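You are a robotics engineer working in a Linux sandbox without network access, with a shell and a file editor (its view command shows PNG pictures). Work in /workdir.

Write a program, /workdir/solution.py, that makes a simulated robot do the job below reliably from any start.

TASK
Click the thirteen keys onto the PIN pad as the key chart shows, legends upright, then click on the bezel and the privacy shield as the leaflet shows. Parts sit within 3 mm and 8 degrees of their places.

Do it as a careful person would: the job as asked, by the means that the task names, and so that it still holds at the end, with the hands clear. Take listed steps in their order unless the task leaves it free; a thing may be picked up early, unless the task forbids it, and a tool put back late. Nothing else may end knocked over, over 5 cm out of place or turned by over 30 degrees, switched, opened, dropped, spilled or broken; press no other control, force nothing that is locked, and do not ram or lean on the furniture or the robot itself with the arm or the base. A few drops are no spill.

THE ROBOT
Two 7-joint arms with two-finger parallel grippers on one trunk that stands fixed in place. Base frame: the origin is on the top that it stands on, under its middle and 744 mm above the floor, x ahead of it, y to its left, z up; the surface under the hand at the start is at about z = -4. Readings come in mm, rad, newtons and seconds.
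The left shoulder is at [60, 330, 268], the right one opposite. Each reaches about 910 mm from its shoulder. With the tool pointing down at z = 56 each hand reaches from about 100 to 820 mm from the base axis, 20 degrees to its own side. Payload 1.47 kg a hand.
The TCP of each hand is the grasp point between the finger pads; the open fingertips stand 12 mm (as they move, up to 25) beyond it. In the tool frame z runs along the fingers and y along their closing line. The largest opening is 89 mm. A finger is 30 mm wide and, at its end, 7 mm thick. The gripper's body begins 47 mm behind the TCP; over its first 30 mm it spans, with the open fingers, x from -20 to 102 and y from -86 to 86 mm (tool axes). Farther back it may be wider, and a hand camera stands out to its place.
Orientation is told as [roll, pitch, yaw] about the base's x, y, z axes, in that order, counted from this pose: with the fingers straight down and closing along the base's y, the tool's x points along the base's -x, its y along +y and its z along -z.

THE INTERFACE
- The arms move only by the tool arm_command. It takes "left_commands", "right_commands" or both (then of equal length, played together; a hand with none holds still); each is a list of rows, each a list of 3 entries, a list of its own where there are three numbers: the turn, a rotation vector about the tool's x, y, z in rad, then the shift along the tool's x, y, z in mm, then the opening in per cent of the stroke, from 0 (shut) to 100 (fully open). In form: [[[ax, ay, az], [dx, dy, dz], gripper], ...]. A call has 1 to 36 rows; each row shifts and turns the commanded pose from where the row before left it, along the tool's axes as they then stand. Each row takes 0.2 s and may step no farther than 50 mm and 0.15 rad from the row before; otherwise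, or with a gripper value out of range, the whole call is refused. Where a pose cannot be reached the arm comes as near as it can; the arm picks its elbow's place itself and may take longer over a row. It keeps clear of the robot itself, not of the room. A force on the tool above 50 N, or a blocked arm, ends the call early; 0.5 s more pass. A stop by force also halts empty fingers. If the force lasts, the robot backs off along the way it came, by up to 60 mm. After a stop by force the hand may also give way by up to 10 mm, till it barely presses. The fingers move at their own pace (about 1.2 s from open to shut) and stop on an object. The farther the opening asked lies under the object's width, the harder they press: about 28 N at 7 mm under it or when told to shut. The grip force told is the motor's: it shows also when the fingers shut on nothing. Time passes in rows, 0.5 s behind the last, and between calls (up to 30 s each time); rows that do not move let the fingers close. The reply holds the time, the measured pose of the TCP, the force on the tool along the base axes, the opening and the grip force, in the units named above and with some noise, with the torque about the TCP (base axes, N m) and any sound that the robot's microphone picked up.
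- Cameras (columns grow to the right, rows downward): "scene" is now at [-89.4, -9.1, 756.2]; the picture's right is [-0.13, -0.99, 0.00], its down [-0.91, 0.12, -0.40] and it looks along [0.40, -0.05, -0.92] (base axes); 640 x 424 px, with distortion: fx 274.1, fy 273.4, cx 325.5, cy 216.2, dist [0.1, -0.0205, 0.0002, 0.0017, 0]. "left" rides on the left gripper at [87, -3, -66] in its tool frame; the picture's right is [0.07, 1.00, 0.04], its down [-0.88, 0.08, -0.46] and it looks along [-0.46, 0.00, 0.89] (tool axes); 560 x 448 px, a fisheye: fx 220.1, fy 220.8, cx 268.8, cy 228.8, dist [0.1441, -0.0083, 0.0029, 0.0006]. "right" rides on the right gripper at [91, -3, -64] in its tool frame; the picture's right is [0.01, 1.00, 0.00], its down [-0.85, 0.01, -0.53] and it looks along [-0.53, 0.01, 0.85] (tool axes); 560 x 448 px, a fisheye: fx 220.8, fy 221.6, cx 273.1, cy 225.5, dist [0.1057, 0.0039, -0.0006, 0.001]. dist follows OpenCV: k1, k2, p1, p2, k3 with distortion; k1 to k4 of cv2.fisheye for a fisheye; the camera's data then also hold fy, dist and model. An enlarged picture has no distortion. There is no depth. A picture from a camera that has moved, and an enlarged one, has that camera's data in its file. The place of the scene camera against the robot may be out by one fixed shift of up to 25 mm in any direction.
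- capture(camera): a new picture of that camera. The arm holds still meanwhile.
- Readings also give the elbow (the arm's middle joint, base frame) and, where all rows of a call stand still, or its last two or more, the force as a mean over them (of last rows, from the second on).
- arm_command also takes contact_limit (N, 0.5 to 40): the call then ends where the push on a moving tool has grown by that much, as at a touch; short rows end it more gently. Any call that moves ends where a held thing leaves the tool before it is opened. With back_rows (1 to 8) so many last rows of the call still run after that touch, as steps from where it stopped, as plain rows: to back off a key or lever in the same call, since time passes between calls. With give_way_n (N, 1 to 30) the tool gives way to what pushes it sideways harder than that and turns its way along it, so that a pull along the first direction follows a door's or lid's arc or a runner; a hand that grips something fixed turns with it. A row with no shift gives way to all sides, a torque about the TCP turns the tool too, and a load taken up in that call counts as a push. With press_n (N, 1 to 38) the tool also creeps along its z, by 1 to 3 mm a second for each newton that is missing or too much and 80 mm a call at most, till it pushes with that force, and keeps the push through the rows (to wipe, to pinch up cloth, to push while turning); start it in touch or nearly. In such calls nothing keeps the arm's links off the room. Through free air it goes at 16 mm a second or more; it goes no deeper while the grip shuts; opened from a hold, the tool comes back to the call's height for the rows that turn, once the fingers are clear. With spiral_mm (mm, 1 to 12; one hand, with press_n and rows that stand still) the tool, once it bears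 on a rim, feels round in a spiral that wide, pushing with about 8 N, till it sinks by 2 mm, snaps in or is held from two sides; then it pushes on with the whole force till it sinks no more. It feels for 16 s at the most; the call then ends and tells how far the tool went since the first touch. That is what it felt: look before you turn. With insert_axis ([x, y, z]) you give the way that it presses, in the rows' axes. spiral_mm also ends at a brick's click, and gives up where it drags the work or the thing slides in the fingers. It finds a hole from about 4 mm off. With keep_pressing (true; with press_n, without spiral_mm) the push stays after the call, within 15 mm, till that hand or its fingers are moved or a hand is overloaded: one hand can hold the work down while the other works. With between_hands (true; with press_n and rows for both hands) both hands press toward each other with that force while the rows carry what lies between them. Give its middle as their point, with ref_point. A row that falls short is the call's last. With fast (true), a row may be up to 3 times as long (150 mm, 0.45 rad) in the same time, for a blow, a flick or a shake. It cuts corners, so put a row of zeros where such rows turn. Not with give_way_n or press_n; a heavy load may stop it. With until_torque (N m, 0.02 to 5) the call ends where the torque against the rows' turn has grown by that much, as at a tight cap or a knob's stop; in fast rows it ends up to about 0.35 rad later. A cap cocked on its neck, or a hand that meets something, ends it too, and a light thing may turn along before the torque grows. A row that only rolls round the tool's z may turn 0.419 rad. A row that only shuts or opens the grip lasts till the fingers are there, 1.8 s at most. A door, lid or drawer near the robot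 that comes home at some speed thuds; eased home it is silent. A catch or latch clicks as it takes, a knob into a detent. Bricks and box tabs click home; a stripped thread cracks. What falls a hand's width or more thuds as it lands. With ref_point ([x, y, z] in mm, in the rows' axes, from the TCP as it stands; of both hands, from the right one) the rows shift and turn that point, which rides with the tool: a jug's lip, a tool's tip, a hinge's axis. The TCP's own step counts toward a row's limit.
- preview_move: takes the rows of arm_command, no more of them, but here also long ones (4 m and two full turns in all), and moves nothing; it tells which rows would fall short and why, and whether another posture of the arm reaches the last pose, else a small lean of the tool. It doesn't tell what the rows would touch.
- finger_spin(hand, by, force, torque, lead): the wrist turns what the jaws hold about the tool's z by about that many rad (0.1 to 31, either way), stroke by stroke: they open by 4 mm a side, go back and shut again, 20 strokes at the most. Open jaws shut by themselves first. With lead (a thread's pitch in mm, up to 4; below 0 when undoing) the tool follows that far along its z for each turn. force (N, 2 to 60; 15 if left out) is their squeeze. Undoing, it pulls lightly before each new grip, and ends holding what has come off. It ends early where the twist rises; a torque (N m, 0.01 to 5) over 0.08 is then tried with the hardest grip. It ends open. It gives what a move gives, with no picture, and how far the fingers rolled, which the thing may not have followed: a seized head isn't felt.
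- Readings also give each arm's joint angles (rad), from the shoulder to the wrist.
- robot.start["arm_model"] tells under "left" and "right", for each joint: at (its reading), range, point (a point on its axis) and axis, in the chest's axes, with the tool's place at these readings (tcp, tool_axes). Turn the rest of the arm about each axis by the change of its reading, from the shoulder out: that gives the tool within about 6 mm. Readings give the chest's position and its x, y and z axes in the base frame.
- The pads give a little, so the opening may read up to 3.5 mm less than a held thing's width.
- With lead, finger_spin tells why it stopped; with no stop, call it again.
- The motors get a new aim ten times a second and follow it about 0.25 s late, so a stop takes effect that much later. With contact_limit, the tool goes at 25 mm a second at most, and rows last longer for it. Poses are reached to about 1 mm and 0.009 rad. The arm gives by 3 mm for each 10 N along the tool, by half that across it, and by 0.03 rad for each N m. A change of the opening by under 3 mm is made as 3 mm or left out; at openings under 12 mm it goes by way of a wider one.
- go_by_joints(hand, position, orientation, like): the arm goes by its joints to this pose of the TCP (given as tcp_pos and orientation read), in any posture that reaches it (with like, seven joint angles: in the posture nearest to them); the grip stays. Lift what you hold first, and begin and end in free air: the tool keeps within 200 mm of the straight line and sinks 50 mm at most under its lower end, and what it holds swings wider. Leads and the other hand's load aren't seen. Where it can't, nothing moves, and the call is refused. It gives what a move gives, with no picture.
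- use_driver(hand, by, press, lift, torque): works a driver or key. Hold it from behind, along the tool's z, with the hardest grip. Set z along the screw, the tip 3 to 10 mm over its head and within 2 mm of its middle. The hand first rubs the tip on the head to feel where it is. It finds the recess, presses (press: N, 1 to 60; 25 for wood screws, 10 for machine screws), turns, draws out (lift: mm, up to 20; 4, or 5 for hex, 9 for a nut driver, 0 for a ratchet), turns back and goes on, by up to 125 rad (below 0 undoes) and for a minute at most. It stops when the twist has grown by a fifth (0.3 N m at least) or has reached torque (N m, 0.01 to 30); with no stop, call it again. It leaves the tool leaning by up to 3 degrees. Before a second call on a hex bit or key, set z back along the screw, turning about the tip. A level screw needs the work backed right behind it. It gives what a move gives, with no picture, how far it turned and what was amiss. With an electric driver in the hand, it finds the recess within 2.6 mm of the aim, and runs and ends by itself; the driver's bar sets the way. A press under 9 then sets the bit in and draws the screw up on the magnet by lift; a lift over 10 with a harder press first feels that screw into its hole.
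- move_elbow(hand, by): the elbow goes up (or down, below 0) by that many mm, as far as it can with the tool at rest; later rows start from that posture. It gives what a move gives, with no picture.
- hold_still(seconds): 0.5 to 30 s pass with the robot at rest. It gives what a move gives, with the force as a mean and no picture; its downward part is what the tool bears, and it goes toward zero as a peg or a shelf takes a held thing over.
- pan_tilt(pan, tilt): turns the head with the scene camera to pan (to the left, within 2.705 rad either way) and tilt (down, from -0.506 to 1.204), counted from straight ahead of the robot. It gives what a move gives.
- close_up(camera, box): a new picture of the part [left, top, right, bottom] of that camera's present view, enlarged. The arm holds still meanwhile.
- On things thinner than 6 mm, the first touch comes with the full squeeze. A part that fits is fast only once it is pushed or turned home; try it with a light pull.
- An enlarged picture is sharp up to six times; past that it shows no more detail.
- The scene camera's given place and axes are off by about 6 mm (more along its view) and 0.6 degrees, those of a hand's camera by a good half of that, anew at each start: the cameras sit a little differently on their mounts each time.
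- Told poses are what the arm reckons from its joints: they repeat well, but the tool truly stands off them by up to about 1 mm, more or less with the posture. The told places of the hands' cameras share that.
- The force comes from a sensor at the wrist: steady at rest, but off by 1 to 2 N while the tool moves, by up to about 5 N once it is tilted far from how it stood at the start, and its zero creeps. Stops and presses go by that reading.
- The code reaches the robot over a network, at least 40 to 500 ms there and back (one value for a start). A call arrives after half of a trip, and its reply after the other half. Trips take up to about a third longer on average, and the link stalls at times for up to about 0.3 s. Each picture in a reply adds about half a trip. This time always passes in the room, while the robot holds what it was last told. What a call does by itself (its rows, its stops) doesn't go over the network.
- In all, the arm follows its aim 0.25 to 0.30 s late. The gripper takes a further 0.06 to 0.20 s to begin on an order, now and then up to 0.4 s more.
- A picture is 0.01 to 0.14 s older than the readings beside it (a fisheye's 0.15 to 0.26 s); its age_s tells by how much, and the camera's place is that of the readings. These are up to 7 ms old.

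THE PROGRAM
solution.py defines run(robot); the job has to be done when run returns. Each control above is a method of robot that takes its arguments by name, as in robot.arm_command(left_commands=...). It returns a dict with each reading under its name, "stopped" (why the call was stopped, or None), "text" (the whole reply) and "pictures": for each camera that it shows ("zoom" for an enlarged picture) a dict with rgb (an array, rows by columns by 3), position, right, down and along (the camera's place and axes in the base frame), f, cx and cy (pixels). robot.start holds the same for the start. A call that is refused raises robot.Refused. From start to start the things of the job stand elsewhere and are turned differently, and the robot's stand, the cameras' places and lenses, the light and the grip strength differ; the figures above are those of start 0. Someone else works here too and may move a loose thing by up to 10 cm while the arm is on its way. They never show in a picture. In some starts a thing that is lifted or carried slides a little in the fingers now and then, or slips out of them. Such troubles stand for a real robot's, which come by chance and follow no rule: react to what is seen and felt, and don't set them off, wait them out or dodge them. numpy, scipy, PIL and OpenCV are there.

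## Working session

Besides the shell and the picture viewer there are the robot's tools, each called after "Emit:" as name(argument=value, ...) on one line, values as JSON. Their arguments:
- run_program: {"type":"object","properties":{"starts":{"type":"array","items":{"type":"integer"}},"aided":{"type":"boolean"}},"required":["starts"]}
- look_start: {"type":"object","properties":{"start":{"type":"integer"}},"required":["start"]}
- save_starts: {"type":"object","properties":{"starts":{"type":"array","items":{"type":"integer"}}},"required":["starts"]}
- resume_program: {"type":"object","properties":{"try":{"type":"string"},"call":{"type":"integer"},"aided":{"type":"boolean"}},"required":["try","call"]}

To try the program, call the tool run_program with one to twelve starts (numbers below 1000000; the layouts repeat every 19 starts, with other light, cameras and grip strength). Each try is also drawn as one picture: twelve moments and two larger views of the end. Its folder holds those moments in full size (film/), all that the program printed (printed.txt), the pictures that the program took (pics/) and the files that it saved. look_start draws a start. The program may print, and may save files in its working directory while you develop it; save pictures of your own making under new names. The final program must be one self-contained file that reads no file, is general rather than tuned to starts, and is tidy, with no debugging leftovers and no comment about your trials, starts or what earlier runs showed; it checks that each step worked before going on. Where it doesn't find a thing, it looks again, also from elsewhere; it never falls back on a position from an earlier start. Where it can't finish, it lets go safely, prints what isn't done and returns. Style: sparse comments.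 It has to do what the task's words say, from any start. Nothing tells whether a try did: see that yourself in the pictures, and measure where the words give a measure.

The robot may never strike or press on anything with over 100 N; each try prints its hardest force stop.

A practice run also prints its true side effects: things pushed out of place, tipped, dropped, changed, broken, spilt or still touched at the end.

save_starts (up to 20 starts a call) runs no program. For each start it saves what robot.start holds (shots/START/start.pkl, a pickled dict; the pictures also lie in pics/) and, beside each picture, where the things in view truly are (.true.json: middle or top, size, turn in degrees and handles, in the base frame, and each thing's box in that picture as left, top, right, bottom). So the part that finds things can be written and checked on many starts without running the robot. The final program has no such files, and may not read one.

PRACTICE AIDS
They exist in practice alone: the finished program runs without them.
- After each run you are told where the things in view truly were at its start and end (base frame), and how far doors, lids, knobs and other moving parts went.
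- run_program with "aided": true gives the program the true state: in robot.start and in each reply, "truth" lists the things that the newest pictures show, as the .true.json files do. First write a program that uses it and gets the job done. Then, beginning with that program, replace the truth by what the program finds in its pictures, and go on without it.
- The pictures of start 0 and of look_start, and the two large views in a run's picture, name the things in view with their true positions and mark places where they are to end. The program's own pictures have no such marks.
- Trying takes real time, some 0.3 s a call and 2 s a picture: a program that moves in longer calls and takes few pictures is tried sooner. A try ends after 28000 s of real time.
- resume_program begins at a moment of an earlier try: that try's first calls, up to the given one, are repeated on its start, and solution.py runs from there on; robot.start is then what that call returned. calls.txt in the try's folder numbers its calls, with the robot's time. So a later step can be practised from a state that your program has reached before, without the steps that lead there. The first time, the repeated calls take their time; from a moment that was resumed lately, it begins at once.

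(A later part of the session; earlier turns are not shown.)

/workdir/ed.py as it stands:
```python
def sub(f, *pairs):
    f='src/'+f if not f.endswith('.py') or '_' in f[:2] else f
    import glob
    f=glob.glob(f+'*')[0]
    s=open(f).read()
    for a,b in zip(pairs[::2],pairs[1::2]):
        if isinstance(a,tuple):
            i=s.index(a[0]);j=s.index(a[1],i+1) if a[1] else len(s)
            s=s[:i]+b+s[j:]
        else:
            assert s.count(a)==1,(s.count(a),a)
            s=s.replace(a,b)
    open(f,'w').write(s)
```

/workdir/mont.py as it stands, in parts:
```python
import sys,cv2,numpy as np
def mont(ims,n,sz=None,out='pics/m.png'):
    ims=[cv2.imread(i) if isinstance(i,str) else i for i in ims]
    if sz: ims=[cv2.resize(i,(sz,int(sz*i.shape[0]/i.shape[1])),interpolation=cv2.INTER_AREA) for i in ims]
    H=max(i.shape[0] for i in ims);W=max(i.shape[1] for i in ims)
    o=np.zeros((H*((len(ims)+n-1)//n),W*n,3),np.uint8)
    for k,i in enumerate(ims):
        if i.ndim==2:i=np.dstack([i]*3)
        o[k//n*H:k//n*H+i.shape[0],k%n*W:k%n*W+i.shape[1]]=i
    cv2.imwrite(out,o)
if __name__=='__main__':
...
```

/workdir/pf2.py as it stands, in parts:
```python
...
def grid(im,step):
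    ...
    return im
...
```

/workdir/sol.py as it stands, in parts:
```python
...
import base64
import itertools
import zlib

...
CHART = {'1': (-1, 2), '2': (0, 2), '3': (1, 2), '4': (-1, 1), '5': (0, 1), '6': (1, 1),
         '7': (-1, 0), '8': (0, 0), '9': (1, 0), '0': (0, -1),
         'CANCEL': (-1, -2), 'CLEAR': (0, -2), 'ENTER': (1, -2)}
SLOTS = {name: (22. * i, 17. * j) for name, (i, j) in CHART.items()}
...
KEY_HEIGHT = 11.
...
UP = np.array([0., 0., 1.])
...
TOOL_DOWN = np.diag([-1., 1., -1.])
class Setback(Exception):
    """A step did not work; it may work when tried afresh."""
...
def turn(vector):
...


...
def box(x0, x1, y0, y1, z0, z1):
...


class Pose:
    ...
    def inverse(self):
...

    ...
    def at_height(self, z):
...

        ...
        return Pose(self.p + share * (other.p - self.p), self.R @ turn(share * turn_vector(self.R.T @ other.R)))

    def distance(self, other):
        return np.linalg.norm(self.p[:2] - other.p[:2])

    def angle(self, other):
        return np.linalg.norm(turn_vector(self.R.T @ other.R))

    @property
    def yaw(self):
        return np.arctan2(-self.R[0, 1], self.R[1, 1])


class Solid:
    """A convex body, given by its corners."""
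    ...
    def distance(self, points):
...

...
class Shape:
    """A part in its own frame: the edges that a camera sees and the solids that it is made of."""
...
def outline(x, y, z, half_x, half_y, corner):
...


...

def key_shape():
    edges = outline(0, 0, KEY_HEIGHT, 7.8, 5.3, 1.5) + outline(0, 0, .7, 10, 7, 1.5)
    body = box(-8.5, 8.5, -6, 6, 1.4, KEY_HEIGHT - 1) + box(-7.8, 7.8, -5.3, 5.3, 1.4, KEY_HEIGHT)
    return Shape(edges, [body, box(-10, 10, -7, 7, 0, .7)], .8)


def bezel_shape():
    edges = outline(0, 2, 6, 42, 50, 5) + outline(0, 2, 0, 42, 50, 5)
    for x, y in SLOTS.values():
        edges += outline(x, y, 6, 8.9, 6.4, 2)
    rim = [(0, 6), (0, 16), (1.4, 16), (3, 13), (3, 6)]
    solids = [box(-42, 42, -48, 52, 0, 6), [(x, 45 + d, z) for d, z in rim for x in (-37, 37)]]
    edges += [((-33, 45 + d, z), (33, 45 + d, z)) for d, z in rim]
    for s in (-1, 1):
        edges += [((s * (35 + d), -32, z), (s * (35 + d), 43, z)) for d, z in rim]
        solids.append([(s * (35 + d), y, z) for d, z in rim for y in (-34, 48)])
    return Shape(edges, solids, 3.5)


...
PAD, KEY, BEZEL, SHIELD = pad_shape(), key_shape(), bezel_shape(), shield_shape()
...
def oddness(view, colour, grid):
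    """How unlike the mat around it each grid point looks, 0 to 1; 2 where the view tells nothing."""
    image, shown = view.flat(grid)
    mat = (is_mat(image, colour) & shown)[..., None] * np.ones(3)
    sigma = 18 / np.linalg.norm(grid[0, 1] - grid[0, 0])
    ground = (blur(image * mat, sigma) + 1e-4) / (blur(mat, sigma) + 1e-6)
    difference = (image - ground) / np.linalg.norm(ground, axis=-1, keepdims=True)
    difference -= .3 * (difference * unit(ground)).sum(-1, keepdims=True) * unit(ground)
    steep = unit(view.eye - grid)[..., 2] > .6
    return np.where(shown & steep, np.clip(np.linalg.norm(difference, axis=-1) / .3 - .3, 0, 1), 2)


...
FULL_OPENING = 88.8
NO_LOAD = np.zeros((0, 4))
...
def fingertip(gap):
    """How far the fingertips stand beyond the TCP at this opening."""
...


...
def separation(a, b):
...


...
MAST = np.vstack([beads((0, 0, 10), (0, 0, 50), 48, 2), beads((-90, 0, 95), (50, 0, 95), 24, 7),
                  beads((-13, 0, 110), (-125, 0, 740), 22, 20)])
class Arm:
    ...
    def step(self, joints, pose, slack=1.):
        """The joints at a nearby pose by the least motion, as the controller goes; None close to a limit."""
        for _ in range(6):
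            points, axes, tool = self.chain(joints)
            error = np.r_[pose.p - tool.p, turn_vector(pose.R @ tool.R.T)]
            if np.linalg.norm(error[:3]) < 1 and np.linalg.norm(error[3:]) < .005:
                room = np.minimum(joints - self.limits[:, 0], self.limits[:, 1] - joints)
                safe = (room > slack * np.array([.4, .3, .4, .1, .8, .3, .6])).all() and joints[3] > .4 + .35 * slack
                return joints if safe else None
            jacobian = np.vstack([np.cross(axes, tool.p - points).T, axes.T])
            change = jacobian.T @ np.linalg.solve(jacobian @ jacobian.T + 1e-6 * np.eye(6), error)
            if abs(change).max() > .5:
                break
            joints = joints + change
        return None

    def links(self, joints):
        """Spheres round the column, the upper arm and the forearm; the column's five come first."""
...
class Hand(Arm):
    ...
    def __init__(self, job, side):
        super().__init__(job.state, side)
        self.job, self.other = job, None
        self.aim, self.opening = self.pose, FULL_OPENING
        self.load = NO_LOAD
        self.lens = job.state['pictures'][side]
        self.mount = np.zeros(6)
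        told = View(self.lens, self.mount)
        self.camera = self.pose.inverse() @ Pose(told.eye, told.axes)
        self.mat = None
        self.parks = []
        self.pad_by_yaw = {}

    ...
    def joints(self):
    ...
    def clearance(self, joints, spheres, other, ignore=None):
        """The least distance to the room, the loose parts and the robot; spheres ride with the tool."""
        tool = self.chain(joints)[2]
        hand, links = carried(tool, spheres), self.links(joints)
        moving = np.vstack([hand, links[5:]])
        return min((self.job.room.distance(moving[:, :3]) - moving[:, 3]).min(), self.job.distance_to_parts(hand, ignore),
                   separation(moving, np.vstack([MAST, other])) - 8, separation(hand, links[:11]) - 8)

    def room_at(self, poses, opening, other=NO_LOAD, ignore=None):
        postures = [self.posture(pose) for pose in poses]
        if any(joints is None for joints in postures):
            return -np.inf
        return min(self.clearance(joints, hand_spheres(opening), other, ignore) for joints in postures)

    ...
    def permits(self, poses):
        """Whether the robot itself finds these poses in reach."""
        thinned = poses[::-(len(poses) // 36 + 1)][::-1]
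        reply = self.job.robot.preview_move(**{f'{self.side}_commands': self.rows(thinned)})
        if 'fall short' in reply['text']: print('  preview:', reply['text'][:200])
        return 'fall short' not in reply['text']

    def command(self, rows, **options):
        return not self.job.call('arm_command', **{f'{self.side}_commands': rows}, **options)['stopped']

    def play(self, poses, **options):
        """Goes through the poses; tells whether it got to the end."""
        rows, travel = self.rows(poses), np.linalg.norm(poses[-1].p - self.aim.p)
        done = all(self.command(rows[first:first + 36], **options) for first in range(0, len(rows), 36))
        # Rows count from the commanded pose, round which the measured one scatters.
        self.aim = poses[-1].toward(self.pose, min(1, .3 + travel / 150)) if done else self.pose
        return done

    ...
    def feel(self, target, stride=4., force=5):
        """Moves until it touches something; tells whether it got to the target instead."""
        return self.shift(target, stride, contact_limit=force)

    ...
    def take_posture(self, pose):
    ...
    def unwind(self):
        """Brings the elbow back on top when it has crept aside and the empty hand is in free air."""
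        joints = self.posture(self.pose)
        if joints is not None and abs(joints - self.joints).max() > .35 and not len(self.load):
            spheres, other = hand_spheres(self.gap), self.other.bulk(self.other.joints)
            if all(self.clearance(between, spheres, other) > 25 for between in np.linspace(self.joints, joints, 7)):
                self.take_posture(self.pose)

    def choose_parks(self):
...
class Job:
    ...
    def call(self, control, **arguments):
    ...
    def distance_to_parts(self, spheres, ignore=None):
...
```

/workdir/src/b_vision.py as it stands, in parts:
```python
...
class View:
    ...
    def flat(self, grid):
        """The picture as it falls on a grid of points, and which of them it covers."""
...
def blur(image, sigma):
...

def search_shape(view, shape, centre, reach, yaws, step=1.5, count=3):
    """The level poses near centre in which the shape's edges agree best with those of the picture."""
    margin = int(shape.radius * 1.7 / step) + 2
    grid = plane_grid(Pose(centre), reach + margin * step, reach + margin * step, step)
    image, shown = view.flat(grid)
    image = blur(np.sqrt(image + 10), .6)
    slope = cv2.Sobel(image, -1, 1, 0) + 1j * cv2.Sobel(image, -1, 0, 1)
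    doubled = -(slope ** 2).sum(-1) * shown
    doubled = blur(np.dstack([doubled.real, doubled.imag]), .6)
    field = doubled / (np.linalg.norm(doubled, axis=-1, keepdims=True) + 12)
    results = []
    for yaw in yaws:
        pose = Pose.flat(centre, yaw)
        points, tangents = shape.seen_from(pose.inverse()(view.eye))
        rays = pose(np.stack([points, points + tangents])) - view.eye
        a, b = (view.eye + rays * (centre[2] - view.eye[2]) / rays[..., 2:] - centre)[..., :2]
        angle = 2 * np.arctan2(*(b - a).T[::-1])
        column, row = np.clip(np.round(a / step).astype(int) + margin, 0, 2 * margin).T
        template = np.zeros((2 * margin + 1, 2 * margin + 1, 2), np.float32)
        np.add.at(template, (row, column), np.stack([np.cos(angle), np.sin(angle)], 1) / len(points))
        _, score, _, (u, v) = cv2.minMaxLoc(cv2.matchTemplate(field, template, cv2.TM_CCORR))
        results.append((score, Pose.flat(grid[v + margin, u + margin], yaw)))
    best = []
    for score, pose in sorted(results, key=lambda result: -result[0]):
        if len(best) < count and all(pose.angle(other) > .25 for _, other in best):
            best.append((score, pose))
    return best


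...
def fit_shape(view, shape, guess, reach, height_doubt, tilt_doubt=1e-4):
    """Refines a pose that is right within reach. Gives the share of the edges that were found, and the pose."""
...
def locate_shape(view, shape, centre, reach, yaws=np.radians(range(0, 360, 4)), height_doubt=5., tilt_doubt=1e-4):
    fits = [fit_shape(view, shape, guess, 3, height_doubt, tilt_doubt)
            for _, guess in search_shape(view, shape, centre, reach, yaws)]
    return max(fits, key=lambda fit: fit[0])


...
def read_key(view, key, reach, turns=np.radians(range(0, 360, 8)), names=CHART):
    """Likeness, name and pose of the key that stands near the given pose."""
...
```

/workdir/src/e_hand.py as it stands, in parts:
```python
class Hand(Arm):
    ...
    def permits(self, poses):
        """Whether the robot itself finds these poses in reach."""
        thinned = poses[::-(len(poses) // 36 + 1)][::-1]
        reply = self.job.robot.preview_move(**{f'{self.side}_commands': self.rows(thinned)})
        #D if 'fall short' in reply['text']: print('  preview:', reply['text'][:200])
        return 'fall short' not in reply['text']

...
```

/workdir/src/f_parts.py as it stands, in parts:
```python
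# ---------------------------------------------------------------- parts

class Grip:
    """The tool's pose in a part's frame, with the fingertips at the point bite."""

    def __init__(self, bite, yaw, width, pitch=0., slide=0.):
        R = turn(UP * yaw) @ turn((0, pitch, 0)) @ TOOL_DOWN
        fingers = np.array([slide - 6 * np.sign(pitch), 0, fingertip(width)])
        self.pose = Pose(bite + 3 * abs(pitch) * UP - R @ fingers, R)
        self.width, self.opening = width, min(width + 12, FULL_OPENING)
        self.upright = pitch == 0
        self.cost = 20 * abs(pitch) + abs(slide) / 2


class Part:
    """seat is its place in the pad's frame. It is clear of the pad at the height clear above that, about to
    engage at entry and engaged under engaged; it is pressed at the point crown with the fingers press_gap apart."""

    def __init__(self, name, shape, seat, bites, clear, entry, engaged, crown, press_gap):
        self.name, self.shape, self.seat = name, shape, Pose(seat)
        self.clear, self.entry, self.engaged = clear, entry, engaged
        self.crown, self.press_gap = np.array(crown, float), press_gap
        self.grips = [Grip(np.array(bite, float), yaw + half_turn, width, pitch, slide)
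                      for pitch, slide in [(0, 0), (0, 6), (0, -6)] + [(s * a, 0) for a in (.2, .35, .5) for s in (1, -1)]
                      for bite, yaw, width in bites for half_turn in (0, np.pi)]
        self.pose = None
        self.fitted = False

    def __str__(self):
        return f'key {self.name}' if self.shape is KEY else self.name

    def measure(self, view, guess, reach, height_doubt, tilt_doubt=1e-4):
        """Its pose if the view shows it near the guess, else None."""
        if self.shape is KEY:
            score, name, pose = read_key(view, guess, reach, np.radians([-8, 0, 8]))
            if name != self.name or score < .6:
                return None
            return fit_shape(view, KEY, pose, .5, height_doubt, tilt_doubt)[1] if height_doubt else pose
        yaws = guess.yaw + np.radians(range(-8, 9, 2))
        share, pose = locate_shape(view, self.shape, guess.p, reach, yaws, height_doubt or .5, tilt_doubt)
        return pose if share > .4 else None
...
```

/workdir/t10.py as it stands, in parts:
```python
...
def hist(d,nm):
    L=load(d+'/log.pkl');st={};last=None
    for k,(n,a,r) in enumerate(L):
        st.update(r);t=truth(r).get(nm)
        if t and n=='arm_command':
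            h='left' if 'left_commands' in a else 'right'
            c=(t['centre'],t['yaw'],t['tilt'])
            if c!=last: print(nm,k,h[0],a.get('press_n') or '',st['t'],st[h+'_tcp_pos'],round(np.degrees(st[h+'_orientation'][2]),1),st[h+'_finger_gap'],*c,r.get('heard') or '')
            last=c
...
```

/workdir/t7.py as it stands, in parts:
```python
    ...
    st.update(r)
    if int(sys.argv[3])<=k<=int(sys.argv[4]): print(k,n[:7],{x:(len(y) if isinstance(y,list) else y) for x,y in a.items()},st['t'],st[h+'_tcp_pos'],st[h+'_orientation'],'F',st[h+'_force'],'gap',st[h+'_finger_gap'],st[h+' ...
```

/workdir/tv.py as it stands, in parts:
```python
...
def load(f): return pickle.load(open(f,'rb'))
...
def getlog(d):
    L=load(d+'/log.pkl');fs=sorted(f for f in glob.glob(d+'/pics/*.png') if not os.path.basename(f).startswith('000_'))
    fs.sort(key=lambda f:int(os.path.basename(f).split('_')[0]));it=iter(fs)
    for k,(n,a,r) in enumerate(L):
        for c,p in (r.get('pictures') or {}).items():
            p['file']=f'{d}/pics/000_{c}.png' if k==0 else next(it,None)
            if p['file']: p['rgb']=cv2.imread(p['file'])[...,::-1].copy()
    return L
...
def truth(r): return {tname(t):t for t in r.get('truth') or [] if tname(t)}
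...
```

```bash
cd /workdir && cat > t11.py <<'E'
from tv import *
import sys
for d in sys.argv[1:]:
    L=load(d+'/log.pkl');st={};held={};prev={}
    for k,(n,a,r) in enumerate(L):
        st.update(r);T=truth(r)
        for h in('left','right'):
            P=Pose(st[h+'_tcp_pos'],Rotation.from_euler('xyz',st[h+'_orientation']).as_matrix()@TOOL_DOWN)
            if st[h+'_finger_force']>15 and st[h+'_finger_gap']>1.5 and T:
                nm=min(T,key=lambda m:np.linalg.norm(P((0,0,22))-T[m]['centre']));rel=P.inverse()(T[nm]['centre'])
                if h in held and held[h][0]==nm and (np.linalg.norm(rel-held[h][1])>1.7 or abs(T[nm]['tilt']-held[h][2])>2): print(d[5:],k,'slide',nm,held[h][1].round(1),rel.round(1),held[h][2],T[nm]['tilt'],a.get('contact_limit'))
                held[h]=(nm,rel,T[nm]['tilt'])
            else: held.pop(h,0)
        for nm,t in T.items():
            if nm in prev and nm not in [x[0] for x in held.values()] and np.linalg.norm(np.subtract(t['centre'],prev[nm]['centre']))>5: print(d[5:],k,'moved',nm,prev[nm]['centre'],prev[nm]['yaw'],t['centre'],t['yaw'],t['tilt'],(r.get('stopped') or '')[:60])
            prev[nm]=t
E
python3 t11.py runs/007_start0 runs/012_*
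```

```text
007_start0 103 moved shield [389.0, 170.0, 14.0] 76.0 [386.0, 247.0, 14.0] 71.0 0 
007_start0 573 moved bezel [318.0, -3.0, 51.0] -94.0 [317.0, -3.0, 36.0] -94.0 0 stopped in row 29 (right hand): the force on the tool change
012_start1 327 slide 7 [ 0.8 -0.3 27.2] [-0.4  0.8 26.8] 0 0 5
012_start1 540 moved bezel [349.0, 74.0, 48.0] -88.0 [349.0, 74.0, 33.0] -88.0 0 stopped in row 30 (right hand): the force on the tool change
012_start3 156 moved 2 [343.0, -308.0, 82.0] -34.0 [377.0, -95.0, 1.0] 103.0 157 stopped in row 11 (right hand): the held thing left the tool
012_start4 175 slide 2 [-1.   0.5 26.2] [ 0.7  0.4 27.1] 0 0 None
012_start4 398 slide 0 [-6.7 -1.1 27.1] [-4.9  0.2 27.2] 0 0 None
012_start6 168 slide 2 [-0.6 -0.4 27.6] [ 0.2 -0.1 27.6] 1 6 None
012_start6 445 slide CLEAR [-6.2 -0.6 27.7] [-3.7  0.5 27.3] 0 0 None
012_start6 471 slide ENTER [-1.5 -0.2 27.5] [ 0.2  0.3 27.5] 0 0 None
012_start6 510 moved bezel [315.0, 140.0, 49.0] -89.0 [315.0, 140.0, 34.0] -89.0 0 stopped in row 30 (left hand): the force on the tool changed
012_start8 158 slide 2 [ 0.9  0.6 25.4] [-1.   0.7 26.2] 0 0 None
```

```bash
cd /workdir && cp -r src src_v2 && python3 - <<'E'
from ed import sub
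sub('a_',('def key_shape():','def bezel_shape'),'''def key_solids():
    body = (box(-8.5, 8.5, -4.5, 4.5, 1.4, KEY_HEIGHT - 1) + box(-7, 7, -6, 6, 1.4, KEY_HEIGHT - 1)
            + box(-7.7, 7.7, -5.2, 5.2, 1.4, KEY_HEIGHT))
    return [body, box(-10, 10, -7, 7, 0, .7)]


def key_shape():
    return Shape(outline(0, 0, KEY_HEIGHT, 7.8, 5.3, 1.5) + outline(0, 0, .7, 10, 7, 1.5), key_solids(), .8)


def fallen_key_shape(yaw, tilt):
    """A key that was turned by yaw and has then tipped over toward x."""
    R = turn((0, tilt, 0)) @ turn(UP * yaw)
    lying = Pose((-R[0, 2] * KEY_HEIGHT / 2, 0, -(np.vstack(key_solids()) @ R[2]).min()), R)
    edges = outline(0, 0, KEY_HEIGHT - .4, 8.2, 5.7, 1.5) + outline(0, 0, 0, 10, 7, 1.5) + outline(0, 0, 0, 4.3, 3, .5)
    edges += [((x, y, 2.5), (x, y, KEY_HEIGHT - 1)) for x in (-8.1, 8.1) for y in (-5.6, 5.6)]
    return Shape(lying(edges), [lying(solid) for solid in key_solids()], .8)


''',
'''    @property
    def yaw(self):''','''    @property
    def tilt(self):
        return np.arccos(min(self.R[2, 2], 1))

    @property
    def yaw(self):''')
sub('b_',
'''def search_shape(view, shape, centre, reach, yaws, step=1.5, count=3):
    """The level poses near centre in which the shape's edges agree best with those of the picture."""
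''','''def search_shape(view, shape, centre, reach, yaws, lean=(0, 0, 0), count=3):
    """The poses near centre in which the shape's edges agree best with those of the picture."""
    step = min(1.5, shape.radius / 25)
''',
"        pose = Pose.flat(centre, yaw)\n","        pose = Pose(centre, turn(lean) @ turn(UP * yaw))\n",
"Pose.flat(grid[v + margin, u + margin], yaw)))","Pose(grid[v + margin, u + margin], pose.R)))",
"fit_shape(view, shape, guess, 3, height_doubt","fit_shape(view, shape, guess, min(3, shape.radius / 10), height_doubt")
open('src/b_vision.py','a').write('''
def changes(before, after, grid):
    """How much two views from the same place differ at each grid point, 0 to 1."""
    (a, in_a), (b, in_b) = before.flat(grid), after.flat(grid)
    ratio = np.log((blur(b, .7) + 30) / (blur(a, .7) + 30))
    ratio -= np.median(ratio[in_a & in_b], 0)
    return (abs(ratio).max(-1) / .15 - .5).clip(0, 1) * (in_a & in_b)

''')
sub('d_',"and joints[3] > .4 + .35 * slack\n                return joints if safe else None",
"\n                return joints if safe and joints[3] > .4 + .35 * slack and joints[5] > .15 * slack else None",".all() \n",".all()\n")
sub('e_',
'''        self.load = NO_LOAD
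''','''        self.load, self.least_gap = NO_LOAD, 0.
''',
('        return min((self.job.room.distance','    def room_at'),'''        bulky = moving[moving[:, 3] > 15]
        return min((self.job.room.distance(moving[:, :3]) - moving[:, 3]).min(), self.job.distance_to_parts(hand, ignore),
                   (bulky[:, 2] - bulky[:, 3]).min() - self.job.room.table,
                   separation(moving, np.vstack([MAST, other])) - 8, separation(hand, links[:11]) - 8)

''',
('    def command(self','    def play'),'''    def command(self, rows, **options):
        """Tells whether the rows ran to their end."""
        stopped = self.job.call('arm_command', **{f'{self.side}_commands': rows}, **options)['stopped']
        if len(self.load) and self.gap < self.least_gap:
            self.aim, self.load = self.pose, NO_LOAD
            raise Setback('it slipped out of the fingers')
        return not stopped

''',
'''                self.take_posture(self.pose)
''','''                with contextlib.suppress(Setback):
                    self.take_posture(self.pose)
''',
"reply = self.job.robot.preview_move(**{","reply = self.job.call('preview_move', **{",
"        #D if 'fall short' in reply['text']: print('  preview:', reply['text'][:200])","        #D if 'fall short' in reply['text']: print('  preview:', reply['text'].split('(')[1][:50])")
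sub('a_',"import itertools\n","import collections\nimport contextlib\nimport itertools\n")
sub('c_',"[..., 2] > .6","[..., 2] > .55")
open('src/f_parts.py','w').write('''
# ---------------------------------------------------------------- parts

class Grip:
    """The tool's pose in a part's frame: the fingertips reach down to the point bite and close to width +- play."""

    def __init__(self, bite, yaw, width, pitch=0., slide=0., play=2.5, cost=0.):
        R = turn(UP * yaw) @ turn((0, pitch, 0)) @ TOOL_DOWN
        fingers = np.array([slide - 6 * np.sign(pitch), 0, fingertip(width)])
        self.pose = Pose(bite + 9 * np.sin(abs(pitch)) * UP - R @ fingers, R)
        self.width, self.play = width, play
        self.opening = float(np.clip(1.05 * width + play + 5, 16, FULL_OPENING))
        self.cost = cost + 20 * abs(pitch) + abs(slide) / 2


def grips_at(bite, yaw, width, slides=(0,), pitches=(), **more):
    """Grips from both sides, slid along the fingers' width or leaning that way."""
    variants = [(0, slide) for slide in slides] + [(s * pitch, 0) for pitch in pitches for s in (1, -1)]
    return [Grip(np.array(bite, float), yaw + half_turn, width, pitch, slide, **more)
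            for pitch, slide in variants for half_turn in (0, np.pi)]


def blind_grips(heights):
    """Wide grips from all sides, which take a key however it is turned."""
    return [grip for z in heights for yaw in np.arange(8) * np.pi / 8
            for grip in grips_at((0, 0, z), yaw, 17, (0, 6, -6, 11, -11), play=9, cost=10 + z + 6 * abs(np.sin(2 * yaw)))]


# One way for a part to lie. Its grips take it to the pad, or right it if it has fallen; spare grips only move it.
Stance = collections.namedtuple('Stance', 'shape grips spare_grips')
QUARTER = np.pi / 2
PITCHES = (.2, .35, .5, .65)
RIGHTING = Pose((0, 0, 5), turn((0, -1.15, 0)))


def fallen_stance(yaw, tilt, width, sides):
    """It is righted from the fingers' corner, which stays lowest as the hand leans over with its camera on top."""
    bite = np.array([0, 0, 3.])
    return Stance(fallen_key_shape(yaw, tilt), [Grip(bite, side, width, slide=-8, play=4) for side in sides],
                  grips_at(bite, 0, width, (0, 8, -8), PITCHES, play=4) + blind_grips([3]))


STANDING_KEY = Stance(KEY, [grip for yaw, width in ((0, 12), (QUARTER, 17)) for grip in grips_at((0, 0, 7), yaw, width, (0, 6, -6))],
                      [grip for yaw, width in ((0, 12), (QUARTER, 17))
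                       for grip in grips_at((0, 0, 3), yaw, width, (0, 6, -6, 11, -11), PITCHES)] + blind_grips([3]))
FALLEN_KEYS = [fallen_stance(QUARTER, 1.69, 20, [np.pi]), fallen_stance(0, 1.74, 14, [np.pi]),
               fallen_stance(QUARTER, np.pi, 20, [0, np.pi])]
STRAY_KEY = Stance(KEY, [], blind_grips([3, 7, 10.5, 14]))
STANDING_BEZEL = Stance(BEZEL, grips_at((0, 4, 8), QUARTER, 76, (0, 6, -6)),
                        [grip for bite, yaw, width, cost in (((0, 4, 7.5), QUARTER, 76, 0), ((0, 46.5, 7.5), 0, 3, 8),
                                                             ((36.5, 4, 7.5), QUARTER, 3, 8), ((-36.5, 4, 7.5), QUARTER, 3, 8))
                         for grip in grips_at(bite, yaw, width, (0, 16, -16), PITCHES, cost=cost)])
STANDING_SHIELD = Stance(SHIELD, grips_at((0, 10, 22), QUARTER, 82.6, (0, 6, -6)),
                         [grip for bite, yaw, width, cost in (((0, 10, 18), QUARTER, 82.6, 0), ((0, 43, 4), 0, 3, 8),
                                                              ((39.8, 6, 18), QUARTER, 3, 8), ((-39.8, 6, 18), QUARTER, 3, 8))
                          for grip in grips_at(bite, yaw, width, (0, 16, -16), PITCHES, cost=cost)])


class Part:
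    """seat is its place in the pad's frame. It is clear of the pad at the height clear above that, about to
    engage at entry and engaged under engaged; it is pressed at the point crown with the fingers press_gap apart."""

    def __init__(self, name, standing, seat, clear, entry, engaged, crown, press_gap):
        self.name, self.standing, self.seat = name, standing, Pose(seat)
        self.clear, self.entry, self.engaged = clear, entry, engaged
        self.crown, self.press_gap = np.array(crown, float), press_gap
        self.is_key = name in CHART
        self.stance, self.pose, self.lost_at = standing, None, None
        self.fitted = False
        self.failures = collections.Counter()

    def __str__(self):
        return f'key {self.name}' if self.is_key else self.name

    @property
    def shape(self):
        return self.stance.shape

    @property
    def stands(self):
        return self.stance is self.standing

    def lose(self, place):
        self.stance, self.pose, self.lost_at, self.fitted = self.standing, None, place, False

    def measure(self, view, guess, reach):
        """Its pose if the view shows it standing near the guess, else None."""
        if self.is_key:
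            score, name, pose = read_key(view, guess, reach, np.radians([-8, 0, 8]))
            #D if name != self.name or score < .8: print('  measure', self, name, round(score, 2))
            return pose if name == self.name and score > .68 else None
        level = locate_shape(view, self.shape, guess.p, reach, guess.yaw + np.radians(range(-8, 9, 2)), .5)
        leaning = max((fit_shape(view, self.shape, pose, 4, 5, .1) for pose in (guess, level[1])), key=lambda fit: fit[0])
        share, pose = leaning if leaning[0] > level[0] + .08 else level
        #D print('  measure', self, round(level[0], 2), round(leaning[0], 2), pose.p.round(1), np.degrees(pose.tilt).round(1))
        return pose if share > .5 else None


def all_parts():
    keys = [Part(name, STANDING_KEY, (*SLOTS[name], 1.3), clear=15, entry=7.5, engaged=4.6,
                 crown=(0, 0, KEY_HEIGHT), press_gap=0) for name in CHART]
    bezel = Part('bezel', STANDING_BEZEL, (0, 0, 0), clear=22, entry=16, engaged=7, crown=(0, 2, 16), press_gap=63.5)
    shield = Part('shield', STANDING_SHIELD, (0, 6.67, 6), clear=22, entry=15, engaged=7, crown=(0, 0, 36), press_gap=71)
    return keys, bezel, shield


def backed(pose, by):
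    return pose @ Pose((0, 0, -by))


def hover(pose, table):
    """Back along the fingers from a gripping pose, then up to where they and their load pass over everything loose."""
    pose = backed(pose, np.clip(table + 115 - pose.p[2], 45, 90))
    return pose.at_height(max(pose.p[2], table + 105))

''')
E
```

```text
(no output)
```

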